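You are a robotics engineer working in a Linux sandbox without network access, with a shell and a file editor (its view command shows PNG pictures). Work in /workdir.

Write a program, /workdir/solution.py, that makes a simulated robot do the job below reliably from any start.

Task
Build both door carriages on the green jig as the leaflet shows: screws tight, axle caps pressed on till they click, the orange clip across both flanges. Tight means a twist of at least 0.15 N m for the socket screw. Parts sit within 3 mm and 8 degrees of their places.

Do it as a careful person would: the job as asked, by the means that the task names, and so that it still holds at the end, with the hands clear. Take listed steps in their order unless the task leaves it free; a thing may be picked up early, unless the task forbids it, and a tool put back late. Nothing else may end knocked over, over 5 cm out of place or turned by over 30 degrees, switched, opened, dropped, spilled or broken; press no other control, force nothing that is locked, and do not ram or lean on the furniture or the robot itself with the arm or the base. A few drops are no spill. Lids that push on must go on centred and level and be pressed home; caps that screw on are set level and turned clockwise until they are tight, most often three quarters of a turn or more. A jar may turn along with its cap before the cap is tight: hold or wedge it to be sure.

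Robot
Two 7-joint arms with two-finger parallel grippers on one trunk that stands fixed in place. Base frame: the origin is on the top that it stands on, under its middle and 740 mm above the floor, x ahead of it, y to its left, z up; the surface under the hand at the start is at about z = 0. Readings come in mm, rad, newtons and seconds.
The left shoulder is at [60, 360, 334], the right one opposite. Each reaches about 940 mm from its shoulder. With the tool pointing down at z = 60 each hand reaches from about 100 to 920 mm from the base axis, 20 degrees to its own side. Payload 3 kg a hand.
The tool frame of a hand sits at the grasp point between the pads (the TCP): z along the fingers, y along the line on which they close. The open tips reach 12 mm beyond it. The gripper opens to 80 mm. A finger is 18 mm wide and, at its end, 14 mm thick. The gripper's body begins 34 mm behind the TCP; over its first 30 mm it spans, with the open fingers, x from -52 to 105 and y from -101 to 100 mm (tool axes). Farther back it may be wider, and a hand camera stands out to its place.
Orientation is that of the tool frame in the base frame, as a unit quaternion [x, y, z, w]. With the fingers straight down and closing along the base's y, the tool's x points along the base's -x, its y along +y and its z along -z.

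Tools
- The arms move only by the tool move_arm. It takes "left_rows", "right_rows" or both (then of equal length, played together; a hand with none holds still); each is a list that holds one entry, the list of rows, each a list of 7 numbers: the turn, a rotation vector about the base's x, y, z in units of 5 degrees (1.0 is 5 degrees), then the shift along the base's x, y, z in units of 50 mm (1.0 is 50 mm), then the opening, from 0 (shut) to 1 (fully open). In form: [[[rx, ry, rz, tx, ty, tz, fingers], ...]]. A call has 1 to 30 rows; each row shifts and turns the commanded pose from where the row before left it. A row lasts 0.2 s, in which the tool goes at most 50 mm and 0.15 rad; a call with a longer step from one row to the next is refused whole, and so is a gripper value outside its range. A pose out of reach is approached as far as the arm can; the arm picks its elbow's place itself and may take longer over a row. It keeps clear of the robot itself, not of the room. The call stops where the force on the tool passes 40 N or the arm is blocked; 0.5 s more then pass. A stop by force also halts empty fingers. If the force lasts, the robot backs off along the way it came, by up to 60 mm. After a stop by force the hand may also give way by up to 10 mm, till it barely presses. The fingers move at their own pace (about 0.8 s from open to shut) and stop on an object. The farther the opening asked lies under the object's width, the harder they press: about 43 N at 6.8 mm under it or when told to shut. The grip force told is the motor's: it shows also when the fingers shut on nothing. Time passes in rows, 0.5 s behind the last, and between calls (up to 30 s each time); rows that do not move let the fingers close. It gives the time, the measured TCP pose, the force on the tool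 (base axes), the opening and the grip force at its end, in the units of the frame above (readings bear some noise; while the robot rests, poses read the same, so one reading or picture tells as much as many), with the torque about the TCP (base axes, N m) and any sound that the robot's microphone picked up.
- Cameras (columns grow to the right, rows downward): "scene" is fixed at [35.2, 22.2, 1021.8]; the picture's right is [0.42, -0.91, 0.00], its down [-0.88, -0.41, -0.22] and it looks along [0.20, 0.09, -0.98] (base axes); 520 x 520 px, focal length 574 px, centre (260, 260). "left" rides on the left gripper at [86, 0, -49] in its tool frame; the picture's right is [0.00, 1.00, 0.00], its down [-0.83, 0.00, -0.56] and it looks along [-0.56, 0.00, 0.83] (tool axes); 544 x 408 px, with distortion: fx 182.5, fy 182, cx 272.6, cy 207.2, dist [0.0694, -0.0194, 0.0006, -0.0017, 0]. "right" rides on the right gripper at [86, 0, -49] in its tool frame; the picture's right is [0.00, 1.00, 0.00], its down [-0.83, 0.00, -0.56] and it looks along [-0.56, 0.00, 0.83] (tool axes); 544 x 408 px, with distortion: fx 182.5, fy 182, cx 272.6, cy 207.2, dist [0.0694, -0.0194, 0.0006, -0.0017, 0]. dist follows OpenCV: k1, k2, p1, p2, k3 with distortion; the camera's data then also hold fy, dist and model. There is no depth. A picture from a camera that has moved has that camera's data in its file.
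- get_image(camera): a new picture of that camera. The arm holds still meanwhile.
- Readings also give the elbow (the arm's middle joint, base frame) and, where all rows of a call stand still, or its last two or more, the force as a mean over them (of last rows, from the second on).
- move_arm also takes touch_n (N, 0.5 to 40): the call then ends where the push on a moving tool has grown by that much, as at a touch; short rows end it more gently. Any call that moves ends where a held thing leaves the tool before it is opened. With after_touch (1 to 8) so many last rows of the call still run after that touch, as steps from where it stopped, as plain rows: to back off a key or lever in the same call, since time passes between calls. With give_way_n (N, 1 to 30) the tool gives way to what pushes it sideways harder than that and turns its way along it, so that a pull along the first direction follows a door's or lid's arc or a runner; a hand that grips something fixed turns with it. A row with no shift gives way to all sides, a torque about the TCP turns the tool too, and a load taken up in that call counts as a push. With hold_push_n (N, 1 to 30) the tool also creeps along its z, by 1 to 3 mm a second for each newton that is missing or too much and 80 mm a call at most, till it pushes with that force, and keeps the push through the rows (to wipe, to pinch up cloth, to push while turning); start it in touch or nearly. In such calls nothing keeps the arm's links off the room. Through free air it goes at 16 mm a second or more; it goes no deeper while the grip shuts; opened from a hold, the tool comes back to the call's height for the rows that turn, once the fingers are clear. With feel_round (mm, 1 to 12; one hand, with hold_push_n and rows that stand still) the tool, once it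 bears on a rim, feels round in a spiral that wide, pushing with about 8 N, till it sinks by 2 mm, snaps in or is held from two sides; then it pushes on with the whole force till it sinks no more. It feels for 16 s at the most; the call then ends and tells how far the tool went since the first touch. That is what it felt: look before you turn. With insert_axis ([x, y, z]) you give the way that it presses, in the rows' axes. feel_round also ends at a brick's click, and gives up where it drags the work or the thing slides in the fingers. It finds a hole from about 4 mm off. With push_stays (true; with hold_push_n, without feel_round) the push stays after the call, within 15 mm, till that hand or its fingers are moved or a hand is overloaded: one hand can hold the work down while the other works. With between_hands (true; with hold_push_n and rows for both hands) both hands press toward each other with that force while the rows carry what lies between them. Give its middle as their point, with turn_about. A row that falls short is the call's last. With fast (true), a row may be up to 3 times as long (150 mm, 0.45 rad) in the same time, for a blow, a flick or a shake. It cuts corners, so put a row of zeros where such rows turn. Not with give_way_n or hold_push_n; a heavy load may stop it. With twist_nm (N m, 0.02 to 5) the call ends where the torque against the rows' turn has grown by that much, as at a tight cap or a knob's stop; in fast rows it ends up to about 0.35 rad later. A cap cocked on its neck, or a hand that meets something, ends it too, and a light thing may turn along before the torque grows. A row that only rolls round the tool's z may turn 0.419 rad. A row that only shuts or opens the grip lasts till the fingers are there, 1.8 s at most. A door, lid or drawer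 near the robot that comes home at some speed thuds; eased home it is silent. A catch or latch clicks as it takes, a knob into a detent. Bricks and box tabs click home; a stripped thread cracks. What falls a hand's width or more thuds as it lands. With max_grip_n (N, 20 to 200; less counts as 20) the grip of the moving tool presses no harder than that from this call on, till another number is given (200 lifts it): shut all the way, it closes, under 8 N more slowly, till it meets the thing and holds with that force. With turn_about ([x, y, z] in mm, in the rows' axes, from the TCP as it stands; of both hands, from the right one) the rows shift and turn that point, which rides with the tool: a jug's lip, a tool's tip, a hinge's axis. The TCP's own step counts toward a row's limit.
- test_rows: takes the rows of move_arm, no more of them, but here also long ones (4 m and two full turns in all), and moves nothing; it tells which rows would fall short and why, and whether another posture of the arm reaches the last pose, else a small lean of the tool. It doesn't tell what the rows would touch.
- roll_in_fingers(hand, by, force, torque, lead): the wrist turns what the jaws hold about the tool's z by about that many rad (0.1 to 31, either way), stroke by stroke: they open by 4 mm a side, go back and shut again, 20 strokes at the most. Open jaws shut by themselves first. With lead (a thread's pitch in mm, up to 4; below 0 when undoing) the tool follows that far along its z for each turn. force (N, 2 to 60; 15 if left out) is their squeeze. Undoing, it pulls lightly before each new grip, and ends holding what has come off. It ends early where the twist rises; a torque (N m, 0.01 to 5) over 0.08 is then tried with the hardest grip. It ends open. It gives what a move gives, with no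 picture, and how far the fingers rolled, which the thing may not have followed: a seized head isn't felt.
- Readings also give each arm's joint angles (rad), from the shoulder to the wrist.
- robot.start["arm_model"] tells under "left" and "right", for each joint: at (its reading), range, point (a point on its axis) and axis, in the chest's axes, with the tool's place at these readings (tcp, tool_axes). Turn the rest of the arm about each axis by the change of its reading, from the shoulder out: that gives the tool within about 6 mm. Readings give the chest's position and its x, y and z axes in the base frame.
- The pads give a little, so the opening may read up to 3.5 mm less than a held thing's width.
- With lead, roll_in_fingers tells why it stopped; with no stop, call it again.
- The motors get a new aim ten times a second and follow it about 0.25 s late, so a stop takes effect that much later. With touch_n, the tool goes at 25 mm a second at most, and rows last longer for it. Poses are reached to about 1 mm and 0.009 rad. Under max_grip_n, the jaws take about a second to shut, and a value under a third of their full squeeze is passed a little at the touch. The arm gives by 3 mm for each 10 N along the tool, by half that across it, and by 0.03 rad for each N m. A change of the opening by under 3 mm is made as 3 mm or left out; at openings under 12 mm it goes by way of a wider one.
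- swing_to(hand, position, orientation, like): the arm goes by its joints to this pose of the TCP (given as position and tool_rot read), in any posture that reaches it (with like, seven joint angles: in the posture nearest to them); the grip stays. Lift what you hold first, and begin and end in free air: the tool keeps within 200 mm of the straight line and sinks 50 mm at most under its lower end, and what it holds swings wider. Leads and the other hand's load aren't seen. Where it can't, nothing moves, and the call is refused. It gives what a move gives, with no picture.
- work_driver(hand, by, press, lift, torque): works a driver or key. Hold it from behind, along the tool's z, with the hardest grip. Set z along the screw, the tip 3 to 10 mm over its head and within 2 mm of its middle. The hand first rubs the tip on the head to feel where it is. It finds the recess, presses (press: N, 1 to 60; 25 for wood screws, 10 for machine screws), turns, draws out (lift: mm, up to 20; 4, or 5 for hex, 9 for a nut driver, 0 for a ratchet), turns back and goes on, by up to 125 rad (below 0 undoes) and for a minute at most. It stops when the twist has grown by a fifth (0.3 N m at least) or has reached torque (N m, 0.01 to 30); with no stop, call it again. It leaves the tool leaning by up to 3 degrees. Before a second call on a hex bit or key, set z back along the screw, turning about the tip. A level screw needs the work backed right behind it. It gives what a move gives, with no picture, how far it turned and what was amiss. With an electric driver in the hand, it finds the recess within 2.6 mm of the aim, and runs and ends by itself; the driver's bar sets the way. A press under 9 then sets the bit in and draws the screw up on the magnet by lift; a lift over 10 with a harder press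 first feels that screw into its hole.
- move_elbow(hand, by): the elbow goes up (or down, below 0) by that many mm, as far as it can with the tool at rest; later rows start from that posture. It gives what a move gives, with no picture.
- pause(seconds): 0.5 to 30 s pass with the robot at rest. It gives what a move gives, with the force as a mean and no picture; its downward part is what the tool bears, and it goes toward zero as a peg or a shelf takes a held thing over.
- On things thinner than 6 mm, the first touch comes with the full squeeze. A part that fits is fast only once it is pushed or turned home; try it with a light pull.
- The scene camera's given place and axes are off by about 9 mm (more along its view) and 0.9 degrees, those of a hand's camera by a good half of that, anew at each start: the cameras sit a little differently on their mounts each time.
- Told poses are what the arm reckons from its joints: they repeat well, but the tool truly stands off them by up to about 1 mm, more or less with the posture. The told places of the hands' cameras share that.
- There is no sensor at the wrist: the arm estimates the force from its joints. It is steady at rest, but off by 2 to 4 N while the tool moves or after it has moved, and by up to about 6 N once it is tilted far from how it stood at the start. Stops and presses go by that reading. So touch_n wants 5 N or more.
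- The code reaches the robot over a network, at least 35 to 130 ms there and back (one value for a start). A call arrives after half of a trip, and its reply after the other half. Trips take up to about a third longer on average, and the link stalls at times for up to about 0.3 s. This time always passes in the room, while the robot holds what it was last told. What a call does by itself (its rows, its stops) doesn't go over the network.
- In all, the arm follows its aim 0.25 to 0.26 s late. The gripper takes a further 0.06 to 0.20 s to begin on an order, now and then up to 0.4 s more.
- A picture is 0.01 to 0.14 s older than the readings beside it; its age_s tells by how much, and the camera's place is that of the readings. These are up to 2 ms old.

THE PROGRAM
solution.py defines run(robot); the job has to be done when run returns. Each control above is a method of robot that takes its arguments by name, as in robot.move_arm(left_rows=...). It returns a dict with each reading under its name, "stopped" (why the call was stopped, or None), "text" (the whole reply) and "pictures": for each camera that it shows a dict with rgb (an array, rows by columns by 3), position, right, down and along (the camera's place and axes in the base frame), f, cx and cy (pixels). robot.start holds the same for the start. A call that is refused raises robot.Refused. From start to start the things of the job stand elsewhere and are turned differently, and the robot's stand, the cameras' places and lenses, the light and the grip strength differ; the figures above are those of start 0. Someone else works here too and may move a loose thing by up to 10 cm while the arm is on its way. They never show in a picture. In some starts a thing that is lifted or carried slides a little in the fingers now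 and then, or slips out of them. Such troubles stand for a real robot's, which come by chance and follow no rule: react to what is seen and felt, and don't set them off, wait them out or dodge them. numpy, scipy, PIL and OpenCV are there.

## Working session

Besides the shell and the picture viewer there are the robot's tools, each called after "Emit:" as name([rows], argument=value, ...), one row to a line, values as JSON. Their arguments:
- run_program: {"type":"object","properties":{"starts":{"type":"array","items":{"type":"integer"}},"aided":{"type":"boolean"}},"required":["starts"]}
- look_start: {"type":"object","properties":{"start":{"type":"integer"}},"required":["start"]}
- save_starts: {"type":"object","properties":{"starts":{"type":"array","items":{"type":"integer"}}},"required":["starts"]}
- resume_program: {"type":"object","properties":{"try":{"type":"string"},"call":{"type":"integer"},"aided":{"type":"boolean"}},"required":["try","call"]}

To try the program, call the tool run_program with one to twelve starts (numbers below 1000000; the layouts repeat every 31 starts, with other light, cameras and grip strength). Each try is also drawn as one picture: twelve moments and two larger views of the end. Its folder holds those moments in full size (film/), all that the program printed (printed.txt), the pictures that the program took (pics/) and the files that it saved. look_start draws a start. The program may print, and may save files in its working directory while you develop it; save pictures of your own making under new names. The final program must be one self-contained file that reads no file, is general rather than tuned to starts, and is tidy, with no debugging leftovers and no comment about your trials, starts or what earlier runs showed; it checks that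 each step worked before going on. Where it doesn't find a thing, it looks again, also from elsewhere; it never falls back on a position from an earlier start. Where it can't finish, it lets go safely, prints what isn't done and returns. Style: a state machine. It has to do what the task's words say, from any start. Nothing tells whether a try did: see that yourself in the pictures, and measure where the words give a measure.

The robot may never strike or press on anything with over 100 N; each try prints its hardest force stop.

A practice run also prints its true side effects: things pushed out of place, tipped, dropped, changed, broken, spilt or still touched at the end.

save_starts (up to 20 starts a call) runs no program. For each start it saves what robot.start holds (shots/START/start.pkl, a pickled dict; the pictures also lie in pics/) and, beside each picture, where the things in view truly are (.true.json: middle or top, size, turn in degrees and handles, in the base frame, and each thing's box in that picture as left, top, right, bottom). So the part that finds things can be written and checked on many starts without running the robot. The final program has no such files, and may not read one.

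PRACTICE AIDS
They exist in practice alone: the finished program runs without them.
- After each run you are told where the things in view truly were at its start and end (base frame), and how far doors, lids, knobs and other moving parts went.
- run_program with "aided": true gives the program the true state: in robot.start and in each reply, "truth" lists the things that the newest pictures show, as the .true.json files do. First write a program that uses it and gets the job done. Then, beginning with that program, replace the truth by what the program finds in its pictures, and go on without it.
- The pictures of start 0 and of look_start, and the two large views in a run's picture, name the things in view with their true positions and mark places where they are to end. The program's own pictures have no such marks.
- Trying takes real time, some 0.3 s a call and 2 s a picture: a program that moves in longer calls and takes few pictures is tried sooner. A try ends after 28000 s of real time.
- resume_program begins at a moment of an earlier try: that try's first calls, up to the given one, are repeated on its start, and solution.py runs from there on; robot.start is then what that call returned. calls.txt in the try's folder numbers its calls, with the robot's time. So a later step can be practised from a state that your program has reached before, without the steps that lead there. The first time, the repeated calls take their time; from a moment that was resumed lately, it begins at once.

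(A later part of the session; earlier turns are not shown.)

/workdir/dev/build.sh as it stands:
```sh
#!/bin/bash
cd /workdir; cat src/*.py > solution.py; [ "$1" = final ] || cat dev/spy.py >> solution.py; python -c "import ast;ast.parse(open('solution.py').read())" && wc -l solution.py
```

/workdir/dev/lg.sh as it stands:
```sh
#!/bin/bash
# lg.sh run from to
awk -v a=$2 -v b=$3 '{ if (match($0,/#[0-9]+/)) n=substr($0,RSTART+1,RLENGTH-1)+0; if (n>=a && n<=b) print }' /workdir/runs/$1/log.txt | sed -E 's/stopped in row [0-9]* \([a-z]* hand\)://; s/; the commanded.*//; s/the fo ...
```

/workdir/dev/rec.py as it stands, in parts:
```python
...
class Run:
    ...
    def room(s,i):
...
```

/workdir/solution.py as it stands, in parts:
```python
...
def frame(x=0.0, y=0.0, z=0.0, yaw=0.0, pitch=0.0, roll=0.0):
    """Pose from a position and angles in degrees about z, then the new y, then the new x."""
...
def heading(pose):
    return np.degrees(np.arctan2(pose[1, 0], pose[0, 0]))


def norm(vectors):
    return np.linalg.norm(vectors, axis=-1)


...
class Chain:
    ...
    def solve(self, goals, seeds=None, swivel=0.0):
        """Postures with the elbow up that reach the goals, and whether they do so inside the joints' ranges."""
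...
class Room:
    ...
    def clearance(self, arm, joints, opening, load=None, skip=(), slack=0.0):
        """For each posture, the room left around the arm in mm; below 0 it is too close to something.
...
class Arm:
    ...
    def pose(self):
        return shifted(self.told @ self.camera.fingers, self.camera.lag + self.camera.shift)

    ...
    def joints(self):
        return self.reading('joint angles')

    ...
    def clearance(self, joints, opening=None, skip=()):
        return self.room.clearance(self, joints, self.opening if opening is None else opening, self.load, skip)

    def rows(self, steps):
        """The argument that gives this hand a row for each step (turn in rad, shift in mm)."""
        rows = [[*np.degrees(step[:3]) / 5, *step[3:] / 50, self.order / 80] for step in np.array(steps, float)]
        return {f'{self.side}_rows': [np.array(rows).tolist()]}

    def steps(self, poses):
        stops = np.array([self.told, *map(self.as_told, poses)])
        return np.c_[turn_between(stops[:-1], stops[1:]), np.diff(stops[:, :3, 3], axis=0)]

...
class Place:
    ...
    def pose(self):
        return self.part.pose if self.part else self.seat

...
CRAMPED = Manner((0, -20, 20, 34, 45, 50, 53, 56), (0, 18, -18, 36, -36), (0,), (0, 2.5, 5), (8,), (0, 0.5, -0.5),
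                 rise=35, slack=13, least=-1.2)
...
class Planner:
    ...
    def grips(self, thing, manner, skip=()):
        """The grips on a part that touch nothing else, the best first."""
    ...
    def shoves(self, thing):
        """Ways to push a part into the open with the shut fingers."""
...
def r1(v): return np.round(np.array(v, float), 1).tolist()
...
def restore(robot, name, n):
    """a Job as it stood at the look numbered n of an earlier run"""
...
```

Emit:
run_program(starts=[9,10,0,1,5,6], aided=true)

```text
start 9: the program ran to its end; ended at 1592 s after 927 calls; force stops 0; side effects: none; picture: runs/033_start9/film.png
truly, at the start (base frame, mm): roller bracket middle [174.0, 196.0, 13.0], turned -76.0 degrees; anti-jump block middle [460.0, 114.0, 11.0], turned 1.0 degrees; door wheel middle [428.0, 191.0, 6.0], turned -2.0 degrees; door wheel middle [414.0, 548.0, 6.0], turned -81.0 degrees; roller bracket middle [283.0, 512.0, 13.0], turned -74.0 degrees; anti-jump block middle [504.0, -226.0, 11.0], turned -140.0 degrees; door wheel middle [538.0, 530.0, 6.0], turned 36.0 degrees; door wheel middle [486.0, 451.0, 6.0], turned -23.0 degrees; pair clip middle [259.0, -146.0, 9.0], turned -111.0 degrees; socket screw middle [211.0, -48.0, 5.0], turned -145.0 degrees; axle cap middle [194.0, -54.0, 6.0], turned 43.0 degrees; axle cap middle [204.0, -97.0, 6.0], turned 43.0 degrees; socket screw middle [505.0, -60.0, 5.0], turned 54.0 degrees; axle cap middle [214.0, 15.0, 6.0], turned -80.0 degrees; axle cap middle [459.0, 26.0, 6.0], turned -47.0 degrees; leaflet middle [639.0, 86.0, 133.0], turned -93.0 degrees
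truly, at the end (base frame, mm): roller bracket middle [317.0, 205.0, 31.0], turned -90.0 degrees; anti-jump block middle [324.0, 55.0, 33.0], turned -90.0 degrees; door wheel middle [332.0, 242.0, 30.0], turned 16.0 degrees; door wheel middle [333.0, 168.0, 30.0], turned 157.0 degrees; roller bracket middle [316.0, 55.0, 31.0], turned -89.0 degrees; anti-jump block middle [323.0, 205.0, 33.0], turned -90.0 degrees; door wheel middle [332.0, 19.0, 30.0], turned -38.0 degrees; door wheel middle [332.0, 93.0, 30.0], turned -68.0 degrees; pair clip middle [259.0, -146.0, 9.0], turned -111.0 degrees; socket screw middle [310.0, 205.0, 31.0], turned 25.0 degrees; axle cap middle [332.0, 168.0, 43.0], turned 28.0 degrees; axle cap middle [332.0, 93.0, 43.0], turned 74.0 degrees; socket screw middle [310.0, 55.0, 31.0], turned -37.0 degrees; axle cap middle [304.0, 230.0, 28.0], turned -7.0 degrees; axle cap middle [332.0, 242.0, 43.0], turned -14.0 degrees
Not done: cap on the right axle of the right bracket, clip (no way to take a cap).
clock 1592 real 2154 cpu 185 calls 927 stage 8 search 7 inspect 26 shove 0 approach 31
#67 CARRY bracket: the part left the fingers
#164 CARRY block: the part left the fingers
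#245 CARRY screw: the part left the fingers
#535 CARRY wheel: the part left the fingers
#638 CARRY cap: the part left the fingers
#687 CARRY cap: the part left the fingers
#710 CARRY cap: the part left the fingers
#832 CHOOSE cap: no way to take a cap

start 10: the program ran to its end; ended at 962 s after 530 calls; force stops 2, the hardest at 40 N; side effects: none; picture: runs/033_start10/film.png
truly, at the start (base frame, mm): roller bracket middle [245.0, 306.0, 13.0], turned 8.0 degrees; anti-jump block middle [195.0, -225.0, 11.0], turned 29.0 degrees; door wheel middle [169.0, 60.0, 6.0], turned -58.0 degrees; door wheel middle [345.0, 350.0, 6.0], turned 150.0 degrees; roller bracket middle [255.0, 464.0, 13.0], turned 75.0 degrees; anti-jump block middle [236.0, 61.0, 11.0], turned 25.0 degrees; door wheel middle [493.0, 410.0, 6.0], turned 157.0 degrees; door wheel middle [411.0, 306.0, 6.0], turned 119.0 degrees; pair clip middle [437.0, -109.0, 9.0], turned 134.0 degrees; socket screw middle [466.0, -219.0, 5.0], turned -158.0 degrees; axle cap middle [503.0, -138.0, 6.0], turned 81.0 degrees; axle cap middle [262.0, -337.0, 6.0], turned -117.0 degrees; socket screw middle [301.0, -364.0, 5.0], turned -118.0 degrees; axle cap middle [231.0, -81.0, 6.0], turned -170.0 degrees; axle cap middle [343.0, -453.0, 6.0], turned 134.0 degrees; leaflet middle [596.0, 105.0, 133.0], turned -90.0 degrees
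truly, at the end (base frame, mm): roller bracket middle [317.0, -95.0, 31.0], turned -90.0 degrees; anti-jump block middle [324.0, -95.0, 33.0], turned -90.0 degrees; door wheel middle [169.0, 60.0, 6.0], turned -58.0 degrees; roller bracket middle [249.0, 187.0, 13.0], turned -58.0 degrees; anti-jump block middle [257.0, 186.0, 19.0], turned -59.0 degrees; pair clip middle [437.0, -109.0, 9.0], turned 134.0 degrees; socket screw middle [202.0, 171.0, 5.0], turned -95.0 degrees; axle cap middle [262.0, -337.0, 6.0], turned -117.0 degrees; socket screw middle [151.0, -60.0, 5.0], turned 65.0 degrees; axle cap middle [231.0, -81.0, 6.0], turned -170.0 degrees; axle cap middle [343.0, -453.0, 6.0], turned 134.0 degrees; hex key middle [470.0, -406.0, 54.0], turned -61.0 degrees; screw holder middle [446.0, -362.0, 16.0], turned -61.0 degrees
Not done: screw in the block on the left bracket, screw in the block on the right bracket, wheel on the left axle of the left bracket, wheel on the right axle of the left bracket, wheel on the left axle of the right bracket, wheel on the right axle of the right bracket, cap on the left axle of the left bracket, cap on the right axle of the left bracket, cap on the left axle of the right bracket, cap on the right axle of the right bracket, clip (the right arm fell short).
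clock 962 real 1270 cpu 69 calls 530 stage 13 search 40 inspect 13 shove 0 approach 14
#158 CARRY block: the part left the fingers
#219 CARRY screw: the part left the fingers
#384 FIT screw: the screw in the block on the left bracket did not go down
#424 CHECK screw: the screw in the block on the left bracket does not sit in its place
#484 STAGE screw: the right arm fell short
#490 STAGE screw: the right arm fell short
#495 STAGE screw: stopped in row 1 (right hand): the force on the tool passed its limit 
#500 STAGE screw: the right arm fell short

start 0: the program ran to its end; ended at 237 s after 130 calls; force stops 0; side effects: none; picture: runs/033_start0/film.png
truly, at the start (base frame, mm): roller bracket middle [404.0, 149.0, 13.0], turned 7.0 degrees; anti-jump block middle [440.0, 8.0, 11.0], turned -119.0 degrees; door wheel middle [114.0, 156.0, 6.0], turned 113.0 degrees; roller bracket middle [483.0, 411.0, 13.0], turned -24.0 degrees; anti-jump block middle [259.0, -195.0, 11.0], turned 147.0 degrees; door wheel middle [323.0, 513.0, 6.0], turned -16.0 degrees; door wheel middle [185.0, 267.0, 6.0], turned 18.0 degrees; pair clip middle [112.0, -17.0, 9.0], turned 62.0 degrees; socket screw middle [398.0, -57.0, 5.0], turned -107.0 degrees; axle cap middle [18.0, -170.0, 6.0], turned -62.0 degrees; axle cap middle [89.0, -105.0, 6.0], turned 14.0 degrees; socket screw middle [336.0, -25.0, 5.0], turned -139.0 degrees; axle cap middle [351.0, -168.0, 6.0], turned 144.0 degrees; axle cap middle [356.0, -90.0, 6.0], turned -47.0 degrees; leaflet middle [601.0, 89.0, 133.0], turned -90.0 degrees
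truly, at the end (base frame, mm): roller bracket middle [404.0, 149.0, 13.0], turned 7.0 degrees; anti-jump block middle [440.0, 8.0, 11.0], turned -119.0 degrees; door wheel middle [171.0, 408.0, 6.0], turned -71.0 degrees; door wheel middle [114.0, 156.0, 6.0], turned 113.0 degrees; roller bracket middle [483.0, 411.0, 13.0], turned -24.0 degrees; anti-jump block middle [259.0, -195.0, 11.0], turned 147.0 degrees; door wheel middle [323.0, 513.0, 6.0], turned -16.0 degrees; door wheel middle [131.0, 61.0, 6.0], turned 108.0 degrees; pair clip middle [390.0, 301.0, 9.0], turned -90.0 degrees; socket screw middle [398.0, -57.0, 5.0], turned -107.0 degrees; axle cap middle [18.0, -170.0, 6.0], turned -62.0 degrees; axle cap middle [89.0, -105.0, 6.0], turned 14.0 degrees; socket screw middle [336.0, -25.0, 5.0], turned -139.0 degrees; axle cap middle [351.0, -168.0, 6.0], turned 144.0 degrees; axle cap middle [356.0, -90.0, 6.0], turned -47.0 degrees; screw holder middle [290.0, -337.0, 16.0], turned -109.0 degrees
Not done: left bracket, right bracket, block on the left bracket, block on the right bracket, screw in the block on the left bracket, screw in the block on the right bracket, wheel on the left axle of the left bracket, wheel on the right axle of the left bracket, wheel on the left axle of the right bracket, wheel on the right axle of the right bracket, cap on the left axle of the left bracket, cap on the right axle of the left bracket, cap on the left axle of the right bracket, cap on the right axle of the right bracket, clip (no clear way for the right arm).
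clock 237 real 338 cpu 66 calls 130 stage 2 search 12 inspect 16 shove 0 approach 3
#96 PICK bracket: the left arm fell short
#130 INSPECT bracket: no clear way for the right arm
#130 INSPECT bracket: no clear way for the right arm
#130 INSPECT bracket: no clear way for the right arm
#130 INSPECT bracket: no clear way for the right arm
#130 INSPECT bracket: no clear way for the right arm
#130 INSPECT bracket: no clear way for the right arm
#130 INSPECT bracket: no clear way for the right arm

start 1: the program ran to its end; ended at 1523 s after 984 calls; force stops 0; side effects: none; picture: runs/033_start1/film.png
truly, at the start (base frame, mm): roller bracket middle [132.0, 63.0, 13.0], turned -21.0 degrees; anti-jump block middle [220.0, -495.0, 11.0], turned -79.0 degrees; door wheel middle [258.0, 81.0, 6.0], turned -119.0 degrees; door wheel middle [372.0, 73.0, 6.0], turned -142.0 degrees; roller bracket middle [444.0, -85.0, 13.0], turned -129.0 degrees; anti-jump block middle [270.0, -358.0, 11.0], turned -4.0 degrees; door wheel middle [494.0, 172.0, 6.0], turned 83.0 degrees; door wheel middle [463.0, 430.0, 6.0], turned 15.0 degrees; pair clip middle [140.0, -171.0, 9.0], turned 23.0 degrees; socket screw middle [145.0, -163.0, 22.0], turned 146.0 degrees; axle cap middle [447.0, -272.0, 6.0], turned 112.0 degrees; axle cap middle [221.0, -289.0, 6.0], turned -40.0 degrees; socket screw middle [491.0, -210.0, 6.0], turned -14.0 degrees; axle cap middle [416.0, -208.0, 6.0], turned 98.0 degrees; axle cap middle [550.0, -401.0, 6.0], turned 174.0 degrees; leaflet middle [638.0, -69.0, 133.0], turned -93.0 degrees
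truly, at the end (base frame, mm): roller bracket middle [316.0, -195.0, 31.0], turned -90.0 degrees; anti-jump block middle [323.0, -196.0, 33.0], turned -90.0 degrees; door wheel middle [332.0, -158.0, 30.0], turned -135.0 degrees; door wheel middle [332.0, -82.0, 30.0], turned -157.0 degrees; roller bracket middle [317.0, -45.0, 31.0], turned -90.0 degrees; anti-jump block middle [324.0, -45.0, 33.0], turned -90.0 degrees; door wheel middle [333.0, -8.0, 30.0], turned -69.0 degrees; door wheel middle [332.0, -232.0, 30.0], turned -61.0 degrees; pair clip middle [285.0, -121.0, 42.0], turned 89.0 degrees; socket screw middle [310.0, -195.0, 31.0], turned -49.0 degrees; axle cap middle [332.0, -82.0, 43.0], turned 143.0 degrees; axle cap middle [332.0, -232.0, 43.0], turned -25.0 degrees; socket screw middle [310.0, -45.0, 31.0], turned 141.0 degrees; axle cap middle [332.0, -8.0, 43.0], turned -43.0 degrees; axle cap middle [332.0, -158.0, 43.0], turned -55.0 degrees; hex key middle [324.0, -535.0, 54.0], turned -89.0 degrees
Both carriages are built.
clock 1522 real 1980 cpu 83 calls 984 stage 7 search 7 inspect 11 shove 0 approach 33
#70 CARRY bracket: the part left the fingers
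#184 CARRY block: the part left the fingers
#227 CARRY screw: the part left the fingers
#557 TIGHTEN screw: the screw in the block on the right bracket did not get tight
#625 CARRY wheel: the part left the fingers
#721 CARRY cap: the part left the fingers
#744 CARRY cap: the part left the fingers
#873 CARRY cap: the part left the fingers

start 5: the program ran to its end; ended at 1412 s after 944 calls; force stops 0; side effects: none; picture: runs/033_start5/film.png
truly, at the start (base frame, mm): roller bracket middle [488.0, 327.0, 13.0], turned -96.0 degrees; anti-jump block middle [479.0, -226.0, 11.0], turned 127.0 degrees; door wheel middle [179.0, 177.0, 6.0], turned 69.0 degrees; door wheel middle [516.0, 437.0, 6.0], turned -33.0 degrees; roller bracket middle [241.0, 344.0, 13.0], turned 43.0 degrees; anti-jump block middle [151.0, -155.0, 11.0], turned -94.0 degrees; door wheel middle [313.0, 237.0, 6.0], turned 135.0 degrees; door wheel middle [439.0, 162.0, 6.0], turned -28.0 degrees; pair clip middle [453.0, 10.0, 9.0], turned -17.0 degrees; socket screw middle [178.0, -108.0, 5.0], turned -71.0 degrees; axle cap middle [272.0, -229.0, 6.0], turned -74.0 degrees; axle cap middle [123.0, -228.0, 6.0], turned 164.0 degrees; socket screw middle [238.0, -301.0, 6.0], turned 146.0 degrees; axle cap middle [151.0, -35.0, 6.0], turned 149.0 degrees; axle cap middle [185.0, -375.0, 6.0], turned -7.0 degrees; leaflet middle [623.0, 29.0, 133.0], turned -93.0 degrees
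truly, at the end (base frame, mm): roller bracket middle [316.0, 104.0, 31.0], turned -90.0 degrees; anti-jump block middle [324.0, -45.0, 33.0], turned -90.0 degrees; door wheel middle [332.0, -82.0, 30.0], turned 85.0 degrees; door wheel middle [331.0, 67.0, 30.0], turned -4.0 degrees; roller bracket middle [316.0, -45.0, 31.0], turned -89.0 degrees; anti-jump block middle [323.0, 104.0, 33.0], turned -91.0 degrees; door wheel middle [332.0, -7.0, 30.0], turned 105.0 degrees; door wheel middle [332.0, 141.0, 30.0], turned 1.0 degrees; pair clip middle [284.0, 29.0, 42.0], turned -90.0 degrees; socket screw middle [310.0, 104.0, 31.0], turned -37.0 degrees; axle cap middle [332.0, 67.0, 43.0], turned -117.0 degrees; axle cap middle [332.0, -7.0, 43.0], turned -166.0 degrees; socket screw middle [310.0, -45.0, 31.0], turned 122.0 degrees; axle cap middle [332.0, 141.0, 43.0], turned 60.0 degrees; axle cap middle [332.0, -81.0, 43.0], turned 106.0 degrees
Both carriages are built.
clock 1412 real 1921 cpu 85 calls 944 stage 9 search 7 inspect 13 shove 0 approach 37
#80 CARRY bracket: the part left the fingers
#186 CARRY block: the part left the fingers
#375 PICK screw: the fingers met something on their way to the screw
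#393 CARRY screw: the part left the fingers
#566 CARRY wheel: the part left the fingers
#650 CARRY cap: the part left the fingers
#749 CARRY cap: the part left the fingers
#823 CARRY cap: the part left the fingers

start 6: the program ran to its end; ended at 1580 s after 967 calls; force stops 0; side effects: none; picture: runs/033_start6/film.png
truly, at the start (base frame, mm): roller bracket middle [172.0, 183.0, 13.0], turned 119.0 degrees; anti-jump block middle [439.0, 176.0, 11.0], turned -99.0 degrees; door wheel middle [494.0, 413.0, 6.0], turned 77.0 degrees; door wheel middle [294.0, 385.0, 6.0], turned 66.0 degrees; roller bracket middle [210.0, 602.0, 13.0], turned -169.0 degrees; anti-jump block middle [425.0, 18.0, 11.0], turned -130.0 degrees; door wheel middle [465.0, 285.0, 6.0], turned -113.0 degrees; door wheel middle [340.0, 642.0, 6.0], turned -175.0 degrees; pair clip middle [230.0, -139.0, 9.0], turned -19.0 degrees; socket screw middle [200.0, -265.0, 5.0], turned -21.0 degrees; axle cap middle [86.0, -89.0, 6.0], turned -65.0 degrees; axle cap middle [355.0, -64.0, 6.0], turned 64.0 degrees; socket screw middle [494.0, -103.0, 5.0], turned -122.0 degrees; axle cap middle [171.0, -33.0, 6.0], turned 48.0 degrees; axle cap middle [267.0, -251.0, 6.0], turned 65.0 degrees; leaflet middle [641.0, 115.0, 133.0], turned -92.0 degrees
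truly, at the end (base frame, mm): roller bracket middle [317.0, 255.0, 31.0], turned -90.0 degrees; anti-jump block middle [323.0, 255.0, 33.0], turned -89.0 degrees; door wheel middle [332.0, 218.0, 30.0], turned 102.0 degrees; door wheel middle [332.0, 68.0, 30.0], turned 110.0 degrees; roller bracket middle [316.0, 105.0, 31.0], turned -90.0 degrees; anti-jump block middle [323.0, 105.0, 33.0], turned -89.0 degrees; door wheel middle [332.0, 292.0, 30.0], turned -20.0 degrees; door wheel middle [332.0, 142.0, 30.0], turned 110.0 degrees; pair clip middle [285.0, 179.0, 42.0], turned 89.0 degrees; socket screw middle [310.0, 255.0, 31.0], turned 117.0 degrees; axle cap middle [332.0, 68.0, 43.0], turned 12.0 degrees; axle cap middle [332.0, 292.0, 43.0], turned -179.0 degrees; socket screw middle [310.0, 105.0, 31.0], turned -4.0 degrees; axle cap middle [332.0, 218.0, 43.0], turned 155.0 degrees; axle cap middle [332.0, 142.0, 43.0], turned 97.0 degrees
Both carriages are built.
clock 1580 real 2124 cpu 107 calls 967 stage 6 search 8 inspect 22 shove 0 approach 44
#63 CARRY bracket: the part left the fingers
#101 PICK bracket: the right arm fell short
#112 APPROACH bracket: the right arm fell short
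#122 PICK bracket: the right arm fell short
#133 APPROACH bracket: the right arm fell short
#142 APPROACH bracket: the right arm fell short
#155 APPROACH bracket: the right arm fell short
#165 PICK bracket: the right arm fell short
```

```bash
cd /workdir; dev/lg.sh 033_start0 44 131 | grep -v "refit" | cut -c1-170 | head -190
```

```text
 #44 look l [17]
 #45 72.5 l n=7  at [261.8,91.9,173] F[1,-1.5,-0.1] op 80.1 
 #46 74.7 swing l n=0  at [226.5,89.6,185] F[2.6,-0.8,1.9] op 80.1 
 #47 76.0 l n=4  at [160.1,100.5,190.6] F[0,-1.4,1.5] op 80.1 
 #48 look l [18]
 #49 78.2 l n=8  at [290.5,-50.5,178.9] F[1.4,-1,-0.4] op 80.1 
 #50 look l [19]
 loose [('cap',[350.5,-168.8,5.1],0.8),('cap',[354.9,-91.2,5.1],1.1),('screw',[397.2,-58.3,5.4],0.9),('block',[258.2,-195.2,11],0.8),('clip',[112.2,-17.1,8.8],2.6),('cap'
== CHOOSE None #50
 grip clip [112.2,-17.1,8.8] left direct=False yaw 62 tilt 45 shove False astray False at [36.8,0,16.5] w 14 op 29.0 cost 18.1 cpu 2.2
== APPROACH left bracket #50
 #51 94.0 l n=27  at [139,35.3,68.1] F[1.9,-0.9,1.5] op 28.6 
 #52 look l [20]
== PICK left bracket #52
 #53 95.4 l n=3  at [133.8,24.2,38.9] F[1.1,1,0.8] op 28.6 
 #54 96.4 l n=2  at [133.5,24.5,38.9] F[0.4,1.4,1.4] op 28.6 
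 #55 98.3 l n=7 {'touch_n': 9} at [128.5,16,16.7] F[3.4,1.8,1.1] op 28.6 
 #56 99.5 l n=1  at [128.4,16,16.6] F[3.5,1.7,1.1] op 13.6 
 #57 look l [21]
 #58 100.7 l n=3  at [132.2,24.1,36.2] F[1.4,-0.6,-0.4] op 13.6 
== STAGE left bracket #58
 #59 look l [22]
 #60 107.5 l n=28  at [296.2,199.4,55.3] F[-0.5,-3,0.2] op 13.6 
 #61 111.1 l n=15  at [390.3,254.6,39.9] F[-1.4,-2,-0.3] op 13.6 
 #62 111.8 l n=1  at [390.7,259.2,27.1] F[-1.2,-2.6,1.6] op 13.6 
 #63 113.6 l n=6 {'touch_n': 6} at [389.5,263.9,17.8] F[1,-1.9,1.3] op 13.6 
 #64 114.5 l n=1  at [389.4,263.9,17.8] F[1,-1.8,1.5] op 26.6 
 #65 115.9 l n=4  at [389.5,248.6,54.4] F[2.1,-0.8,-1.1] op 26.6 
== CHOOSE left bracket #65
 grip wheel [185.4,266.1,5.8] right direct=False yaw 105 tilt -11 shove False astray False at [0.2,-0.7,15.4] w 34 op 49.0 cost 8.3 cpu 2.0
== APPROACH left bracket #65
 #66 122.0 l n=17  at [333.4,585,222.2] F[1.2,-2,0.1] op 26.6 
 #67 124.0 swing l n=0  at [317.9,601.9,232.1] F[0.9,-0.1,1.6] op 26.6 
 #68 125.6 l n=5  at [245.4,655.7,270.1] F[3.9,-0.6,-0.6] op 26.6 
 #69 132.0 r n=28  at [441.2,-16.3,266] F[-1,-0.9,0.3] op 49.1 
 #70 135.3 r n=14  at [187.6,260.2,70.3] F[0,0,-0.5] op 49.1 
 #71 137.1 swing r n=0  at [187.4,260.7,70.5] F[-0.5,-1.5,1] op 49.1 
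 #72 look r [23]
== PICK left bracket #72
 #73 138.5 r n=3  at [186.6,262.7,39.5] F[-0.6,-0.7,0.2] op 49.1 
 #74 139.4 r n=2  at [186.2,263.4,39.5] F[-0.6,-1.1,0.2] op 49.1 
 #75 141.2 r n=6 {'touch_n': 9} at [185.8,265.9,15.8] F[-0.3,0.4,-0.2] op 49.1 
 #76 142.6 r n=1  at [185.6,266.4,15.8] F[-1.1,0.3,-0.3] op 33.0 
 #77 look r [24]
 #78 143.9 r n=3  at [186.6,264,37.1] F[-0.8,0.6,0.4] op 33.0 
== STAGE left bracket #78
 #79 look r [25]
 #80 150.3 r n=26  at [133.4,60.8,40.9] F[-0.3,-0.3,0.3] op 33.0 
 #81 151.2 r n=2  at [132.6,60.3,70.8] F[0.9,-0.5,-0.4] op 33.0 
 #82 153.1 swing r n=0  at [133.3,60.8,70.6] F[0.4,-1.6,-1.5] op 33.0 
 #83 154.0 r n=2  at [134,60.4,40] F[0.4,-0.1,0.2] op 33.0 
 #84 154.8 r n=1  at [132.9,59.9,28.2] F[0.3,-0.6,0.5] op 33.0 
 #85 156.7 r n=7 {'touch_n': 6} at [132.2,59.6,16.2] F[0.4,-0.4,0.2] op 33.0 
 #86 157.7 r n=1  at [131.2,59.4,16.1] F[0.8,-0.3,0.1] op 46.9 
 #87 159.0 r n=4  at [134.6,60.8,55.2] F[-0.3,-1,-0.5] op 46.9 
== CHOOSE left bracket #87
 #88 test every row is in reach
 grip wheel [171.1,409.6,5.8] left direct=False yaw 75 tilt 50 shove False astray False at [0.8,3,16.3] w 34 op 42.0 cost 17.9 cpu 2.1
== APPROACH left bracket #88
 #89 167.4 r n=28  at [408.7,-511.1,230.9] F[0.3,0.3,-0.7] op 46.9 
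 #90 169.1 r n=6  at [307.9,-619.8,257.6] F[-0.5,0.5,-0.9] op 46.9 
 #91 171.0 swing r n=0  at [287.9,-632.8,262.2] F[0.4,-0.1,0.2] op 46.9 
 #92 172.1 r n=3  at [245.3,-655.8,270.8] F[0.3,0.8,-0.7] op 46.9 
 #93 174.7 l n=10  at [175.6,428.2,47.9] F[3.2,2.2,0.3] op 41.6 
 #94 look l [26]
== PICK left bracket #94
 #95 175.7 l n=2  at [175.3,423.3,41.7] F[1.9,3,2.2] op 41.6 
 #96 176.4 l n=2  at [175.3,423.4,41.9] F[1.8,3,2.1] op 41.6 
 !! TROUBLE the left arm fell short
== RECOVER left bracket #96
 #97 177.9 l n=5  at [180.5,443.9,86.9] F[2.3,1.4,-0.4] op 41.6 
== CHOOSE left bracket #97
== INSPECT left bracket #97
== CHOOSE left bracket #97
== SEARCH left bracket #97
 #98 180.2 l n=8  at [230.7,442.1,152.3] F[1.6,0.9,-0.7] op 79.6 
 #99 look l [27]
== CHOOSE left bracket #99
== SEARCH left bracket #99
 #100 181.9 l n=4  at [298,506.7,165.1] F[2.6,-0.5,0.2] op 79.6 
 #101 look l [28]
== CHOOSE left bracket #101
== INSPECT left bracket #101
== CHOOSE left bracket #101
== SEARCH left bracket #101
 #102 184.1 l n=6  at [299.1,671.5,165.6] F[1.7,-0.3,0] op 79.6 
 #103 look l [29]
== CHOOSE left bracket #103
== SEARCH left bracket #103
 #104 186.9 l n=10  at [488.7,650.1,165.6] F[1.1,0.1,0.4] op 79.6 
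 #105 look l [30]
== CHOOSE left bracket #105
== SEARCH left bracket #105
 #106 188.9 l n=6  at [488.9,485.4,165.8] F[1.2,0.6,-0.1] op 79.6 
 #107 look l [31]
== CHOOSE left bracket #107
== SEARCH left bracket #107
 #108 191.2 l n=6  at [487.7,319.6,165.3] F[1.6,0,0.4] op 79.6 
 #109 look l [32]
== CHOOSE left bracket #109
== SEARCH left bracket #109
 #110 193.3 l n=6  at [489.1,155.7,165.2] F[2.8,-0.1,0.1] op 79.6 
 #111 look l [33]
== CHOOSE left bracket #111
== SEARCH left bracket #111
 #112 195.6 l n=6  at [489.1,-9.4,165.7] F[0.7,0.3,-0.1] op 79.6 
 #113 look l [34]
== CHOOSE left bracket #113
== SEARCH left bracket #113
 #114 201.2 l n=23  at [401.5,-164.2,152.3] F[0.1,-0.7,0.6] op 79.6 
 #115 202.9 swing l n=0  at [401.1,-164.1,152.8] F[1.1,-1.1,-2.2] op 79.6 
 #116 look l [35]
== CHOOSE left bracket #116
== SEARCH left bracket #116
 #117 205.1 l n=6  at [211.6,-164.1,151.2] F[1.9,-1,-0.4] op 79.6 
 #118 look l [36]
== CHOOSE left bracket #118
== SEARCH left bracket #118
 #119 211.7 l n=28  at [159.3,-164.1,152.5] F[1.5,0.7,-0.3] op 79.6 
 #120 look l [37]
== CHOOSE left bracket #120
== INSPECT left bracket #120
 #121 214.3 l n=8  at [269.8,44.2,77] F[1.9,-2.9,1.6] op 79.6 
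 #122 look l [38]
 #123 218.4 l n=17  at [217.4,72.9,102.6] F[1.4,-1.2,0.3] op 79.6 
 #124 look l [39]
 #125 223.7 l n=23  at [218.3,76.4,104.7] F[-0.6,-0.8,-0.4] op 79.6 
 #126 look l [40]
 locate wheel [218.9,103.8,20.1] tilt 93 out 0.16 sup 0.36 shown 1.00 TRUE d=[-87.9,-42.8,-14.1] yaw=108.0 tilt=0
== CHOOSE left bracket #126
== SEARCH left bracket #126
 #127 226.7 l n=6  at [229.3,54.5,164.6] F[1.6,-0.2,-1.1] op 79.6 
 #128 look l [41]
== CHOOSE left bracket #128
== INSPECT left bracket #128
 #129 233.3 l n=28  at [395.8,471.8,234.4] F[2.3,-1.8,0.5] op 79.6 
 #130 236.8 l n=15  at [245.7,656,270.8] F[4,-0.9,0.4] op 79.6 
 !! TROUBLE no clear way for the right arm
== RECOVER left bracket #130
== CHOOSE left bracket #130
== INSPECT left bracket #130
 !! TROUBLE no clear way for the right arm
== RECOVER left bracket #130
== CHOOSE left bracket #130
== INSPECT left bracket #130
 !! TROUBLE no clear way for the right arm
== RECOVER left bracket #130
== CHOOSE left bracket #130
== INSPECT left bracket #130
 !! TROUBLE no clear way for the right arm
== RECOVER left bracket #130
== CHOOSE left bracket #130
== INSPECT left bracket #130
 !! TROUBLE no clear way for the right arm
== RECOVER left bracket #130
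== CHOOSE left bracket #130
== INSPECT left bracket #130
 !! TROUBLE no clear way for the right arm
== RECOVER left bracket #130
== CHOOSE left bracket #130
== INSPECT left bracket #130
 !! TROUBLE no clear way for the right arm
== RECOVER left bracket #130
== CHOOSE left bracket #130
== INSPECT left bracket #130
 !! TROUBLE no clear way for the right arm
== RECOVER left bracket #130
== CHOOSE left bracket #130
== INSPECT left bracket #130
 !! TROUBLE no clear way for the right arm
== RECOVER left bracket #130
== CHOOSE left bracket #130
== INSPECT left bracket #130
 !! TROUBLE no clear way for the right arm
== RECOVER left bracket #130
== CHOOSE left bracket #130
== INSPECT left bracket #130
 !! TROUBLE no clear way for the right arm
== RECOVER left bracket #130
== CHOOSE left bracket #130
== INSPECT left bracket #130
 !! TROUBLE no clear way for the right arm
== RECOVER left bracket #130
== CHOOSE left bracket #130
== INSPECT left bracket #130
 !! TROUBLE no clear way for the right arm
== FINISH left bracket #130
```

```bash
cd /workdir; grep -H "grip wheel \[1[67]" runs/*_start0/log.txt runs/*_start31/log.txt 2>/dev/null | cut -c1-200; grep "  loose" runs/033_start0/log.txt; cat tmp/t7.py; cat runs/033_start0/calls.txt | sed -n '94,99p' | cut -c1-400
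```

```text
runs/027_start0/log.txt:  grip wheel [171.1, 409.6, 5.8] left direct=False yaw 30 tilt 58 skew 0 site 0,0 op 42.0 cost 20.2 cpu 1.5
runs/033_start0/log.txt:  grip wheel [171.1, 409.6, 5.8] left direct=False yaw 75 tilt 50 shove False astray False at [0.8, 3.0, 16.3] w 34 op 42.0 cost 17.9 cpu 2.1
  loose [('cap', [350.5, -168.8, 5.1], 0.8), ('cap', [354.9, -91.2, 5.1], 1.1), ('screw', [397.2, -58.3, 5.4], 0.9), ('block', [258.2, -195.2, 11.0], 0.8), ('clip', [112.2, -17.1, 8.8], 2.6), ('cap', [88.9, -105.4, 5.1], 1.9), ('screw', [336.1, -26.3, 5.4], 1.7), ('block', [439.0, 7.6, 11.0], 0.9), ('wheel', [114.8, 155.5, 5.8], 1.9), ('cap', [17.5, -170.2, 5.1], 2.2), ('bracket', [403.5, 147.9, 13.0], 1.0), ('wheel', [185.4, 266.1, 5.8], 2.2), ('bracket', [483.4, 410.3, 13.0], 2.0), ('wheel', [323.2, 511.9, 5.8], 1.6), ('wheel', [171.0, 407.6, 5.8], 2.4)] missing {}
exec(open('/workdir/tmp/t6.py').read().split('for k in map')[0])
from why import why
def setup(k):
    st,V,T=calibrated(S,k)
    class R: start=dict(st)
    link=Link(R); room=Room(); arms=[Arm(link,room,s) for s in ('right','left')]
    room.learn_fixtures(V)
    for v in V: room.observe(v)
    def put(a,q):
        P=a.chain.forward(q[None])[0][0]; link.readings[a.side+'_joint angles']=q; link.readings[a.side+'_position']=P[:3,3]; link.readings[a.side+'_tool_rot']=Rotation.from_matrix(P[:3,:3]).as_quat()
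    for a in arms: put(a,a.parking)
    return room,arms,Planner(room),put
if __name__=='__main__':
  for k in (0,1,6):
    room,arms,pl,put=setup(k); places=lay_out(room.jig)
    for p in places[:4]: p.part=Thing(p.kind,p.seat); room.fitted.append(p.part)
    room.loose=[]
    site,local,skew,c=next(ways_to_hold(SCREW,True)); load=Grip(arms[0],Thing(SCREW,frame()),site,local,0,20,0).load
    for p in places[4:6]:
        poses=np.array([p.seat@frame(yaw=t)@inverse(load.pose) for t in range(0,360,30)])
        for a in arms:
            q,fine=a.chain.solve(shifted(poses,4.2*UP)); qh,fh=a.chain.solve(shifted(poses,p.hover*UP),q); c=room.clearance(a,q,19.5)
            print(k,p.seat[:2,3],a.side,' '.join(f'{round(heading(P@frame(pitch=180)))}:{"x" if not f else "h" if not g else round(x,1)}' for P,f,g,x in zip(poses,fine,fh,c)),pl.seating(a,load,13,p)[:2])
    print(poses[0,2,3],[why(room,a,q[i],19.5) for i in range(0,12,3)])
94 174.8 s get_image
95 175.7 s move_arm
96 176.4 s move_arm
97 177.9 s move_arm
98 180.2 s move_arm
99 180.2 s get_image
```

View /workdir/runs/033_start0/film.png

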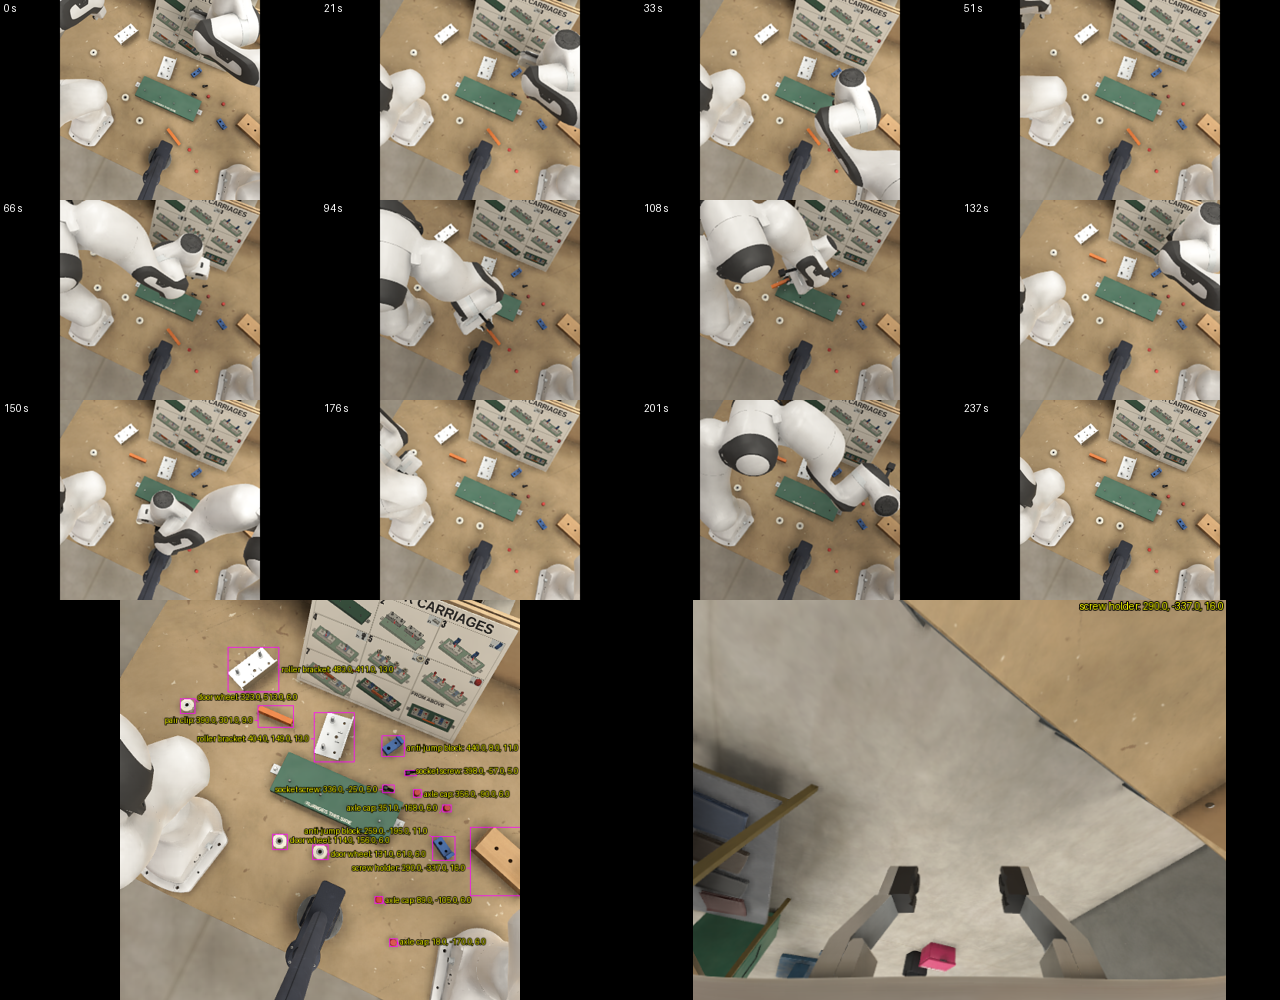

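```bash
cd /workdir; grep -A16 "grip wheel \[171" runs/027_start0/log.txt | cut -c1-180; cat > tmp/x4.py <<'E'

def _run(robot):
    j = restore(robot, '033_start0', 94); pl = j.planner; arm = j.arm
    th = min(j.room.loose, key=lambda t: norm(t.middle - [171, 408, 6]))
    print(arm.joints.round(2), arm.chain.high.round(2), arm.chain.low.round(2))
    G = sorted(pl.grips(th, CRAMPED) + pl.shoves(th), key=lambda g: g.cost)
    print(len(G))
    for g in G[:40]:
        q = g.arm.chain.solve(g.pose[None], g.posture[None], g.posture[2])[0][0]
        t = robot.test_rows(**g.arm.rows(g.arm.steps([g.hover, g.pose])))['text']
        print(g.arm.side[0], f"{g.cost:.1f} yaw {heading(g.pose @ frame(pitch=180)):.0f} tilt {np.degrees(np.arcsin(g.pose[2, 0])):.0f}", r1(g.pose[:3, 3]), g.shove is not None, np.round(q[[2, 3, 5]], 2), round(float(j.room.clearance(g.arm, q[None], g.opening)[0]), 1), t.replace("left hand would fall short: ", '').replace("the arm would meet the robot's body", 'BODY').replace(' about the base axes', '')[:170])
E
dev/build.sh; cat tmp/x4.py >> solution.py
```

```text
  grip wheel [171.1, 409.6, 5.8] left direct=False yaw 30 tilt 58 skew 0 site 0,0 op 42.0 cost 20.2 cpu 1.5
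== APPROACH left bracket #82
      #83 158.8 move_ r n=28  at [388.1, -543.9, 229.5] F[0.2, -0.1, 0.1] op 46.2 
      #84 161.2 move_ r n=9  at [245.8, -655.1, 270.7] F[0.2, -0.9, 0.1] op 46.2 
      #85 162.6 swing r n=0  at [245.3, -655.2, 270.5] F[-0.3, -0.4, -0.1] op 46.2 
      #86 165.4 move_ l n=11  at [188.3, 421.0, 51.3] F[2.4, 1.5, 1.9] op 41.6 
      #87 look l [26]
    refit wheel ['ON_TOP'] moved [0.0, -0.0, 0.0] turn [-0.0, 0.0, 0.1] sup 0.83 out 0.84 shown 1.00 -> [171.0, 407.1, 5.8] 0.2 TRUE d=[0.0, 0.9, 0.2] yaw=-71.0 tilt=0
== PICK left bracket #87
      #88 166.5 move_ l n=2  at [184.0, 415.8, 42.3] F[2.2, 1.5, 1.8] op 41.6 
      #89 168.4 move_ l n=7 {'touch_n': 9} at [175.1, 409.6, 21.1] F[3.1, 0.4, 2.9] op 41.6 
      #90 169.4 move_ l n=1  at [174.2, 409.2, 21.1] F[2.4, 2.5, 2.4] op 32.1 
      #91 look l [27]
    refit wheel ['GRIPPED'] moved [0.2, 0.3, 0.0] turn [-0.0, -0.0, 0.0] sup 0.65 out 0.85 shown 0.78 -> [171.5, 406.8, 5.8] 0.2 TRUE d=[0.5, 1.2, 0.2] yaw=-71.0 tilt=1
      #92 170.8 move_ l n=4  at [189.5, 417.0, 51.6] F[1.8, -0.5, 0.8] op 32.1 
== STAGE left bracket #92
      #93 look l [28]
2431 solution.py
```

Emit:
resume_program(try="033_start0", call=94)

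```text
start 0: the program ran to its end; ended at 178 s after 40 calls; force stops 0; side effects: none; picture: runs/034_start0/film.png
truly, at the start (base frame, mm): roller bracket middle [404.0, 149.0, 13.0], turned 7.0 degrees; anti-jump block middle [440.0, 8.0, 11.0], turned -119.0 degrees; door wheel middle [114.0, 156.0, 6.0], turned 113.0 degrees; roller bracket middle [483.0, 411.0, 13.0], turned -24.0 degrees; anti-jump block middle [259.0, -195.0, 11.0], turned 147.0 degrees; door wheel middle [323.0, 513.0, 6.0], turned -16.0 degrees; door wheel middle [185.0, 267.0, 6.0], turned 18.0 degrees; pair clip middle [112.0, -17.0, 9.0], turned 62.0 degrees; socket screw middle [398.0, -57.0, 5.0], turned -107.0 degrees; axle cap middle [18.0, -170.0, 6.0], turned -62.0 degrees; axle cap middle [89.0, -105.0, 6.0], turned 14.0 degrees; socket screw middle [336.0, -25.0, 5.0], turned -139.0 degrees; axle cap middle [351.0, -168.0, 6.0], turned 144.0 degrees; axle cap middle [356.0, -90.0, 6.0], turned -47.0 degrees; leaflet middle [601.0, 89.0, 133.0], turned -90.0 degrees
truly, at the end (base frame, mm): roller bracket middle [404.0, 149.0, 13.0], turned 7.0 degrees; anti-jump block middle [440.0, 8.0, 11.0], turned -119.0 degrees; door wheel middle [171.0, 408.0, 6.0], turned -71.0 degrees; door wheel middle [114.0, 156.0, 6.0], turned 113.0 degrees; roller bracket middle [483.0, 411.0, 13.0], turned -24.0 degrees; anti-jump block middle [259.0, -195.0, 11.0], turned 147.0 degrees; door wheel middle [323.0, 513.0, 6.0], turned -16.0 degrees; door wheel middle [131.0, 61.0, 6.0], turned 108.0 degrees; pair clip middle [390.0, 301.0, 9.0], turned -90.0 degrees; socket screw middle [398.0, -57.0, 5.0], turned -107.0 degrees; axle cap middle [18.0, -170.0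, 6.0], turned -62.0 degrees; axle cap middle [89.0, -105.0, 6.0], turned 14.0 degrees; socket screw middle [336.0, -25.0, 5.0], turned -139.0 degrees; axle cap middle [351.0, -168.0, 6.0], turned 144.0 degrees; axle cap middle [356.0, -90.0, 6.0], turned -47.0 degrees; screw holder middle [290.0, -337.0, 16.0], turned -109.0 degrees
mm and 0.0 rad; another posture of the arm reaches the last pose)
l 18.2 yaw -15 tilt 56 [174.3, 408.7, 18.9] False [-0.    2.87  0.88] -5.2 every row is in reach
l 18.3 yaw -30 tilt 56 [173.9, 407.9, 18.9] False [-0.    2.9   0.87] -10.7 row 1, 2 (row 1: BODY; short by 1.0 mm and 0.07 rad; no clear posture reaches the last pose from here; it does with the tool turned by [-0.122, 0.07, 0.209] rad)
l 18.3 yaw -30 tilt 50 [173.7, 408.0, 16.3] False [0.5  2.93 0.91] -11.3 row 1, 2 (row 1: BODY; short by 2.0 mm and 0.157 rad; no clear posture reaches the last pose from here; it does with the tool turned by [-0.14, 0.087, 0.192] rad)
l 18.4 yaw -30 tilt 50 [173.7, 408.0, 16.3] False [-0.5   2.99  0.66] -11.3 row 1, 2 (row 1: BODY; short by 2.0 mm and 0.157 rad; no clear posture reaches the last pose from here; it does with the tool turned by [-0.14, 0.087, 0.192] rad)
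l 18.5 yaw 75 tilt 50 [171.9, 412.5, 16.3] False [0.5  2.98 0.67] -11.7 row 2 (row 2: BODY; short by 26.0 mm and 0.0 rad; another posture of the arm reaches the last pose)
l 19.0 yaw 75 tilt 53 [171.9, 412.6, 16.0] False [-0.5   2.89  0.97] -9.9 every row is in reach
l 19.0 yaw 75 tilt 50 [172.5, 414.9, 16.3] False [0.   2.95 0.76] -10.3 every row is in reach
l 19.0 yaw 60 tilt 53 [172.7, 412.3, 16.0] False [-0.5   2.87  0.95] -9.4 every row is in reach
l 19.1 yaw 45 tilt 53 [173.3, 411.8, 16.0] False [-0.5   2.86  0.93] -9.1 every row is in reach
l 19.1 yaw -30 tilt 50 [175.9, 406.8, 16.3] False [-0.    2.95  0.76] -9.8 row 2 (row 2: BODY; short by 35.0 mm and 0.035 rad; no clear posture reaches the last pose from here; it does with the tool turned by [-0.14, 0.087, 0.192] rad)
l 19.1 yaw 30 tilt 53 [173.8, 411.2, 16.0] False [-0.5   2.85  0.9 ] -7.7 every row is in reach
l 19.2 yaw 30 tilt 50 [173.7, 411.1, 16.3] False [-0.5   2.89  0.84] -13.1 every row is in reach
l 19.2 yaw 15 tilt 53 [174.1, 410.4, 16.0] False [-0.5   2.86  0.86] -8.1 every row is in reach
l 19.2 yaw 45 tilt 53 [173.3, 411.8, 16.0] False [0.5  2.88 0.83] -9.1 every row is in reach
l 19.2 yaw 30 tilt 53 [173.8, 411.2, 16.0] False [0.5  2.86 0.87] -7.7 every row is in reach
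l 19.2 yaw 60 tilt 53 [172.7, 412.3, 16.0] False [0.5  2.91 0.78] -9.4 every row is in reach
l 19.3 yaw 15 tilt 53 [174.1, 410.4, 16.0] False [0.5  2.85 0.91] -8.1 every row is in reach
l 19.3 yaw 30 tilt 50 [173.7, 411.1, 16.3] False [0.5  2.9  0.81] -13.1 every row is in reach
clock 175 real 16 cpu 2 calls 94 stage 0 search 0 inspect 0 shove 0 approach 0
```

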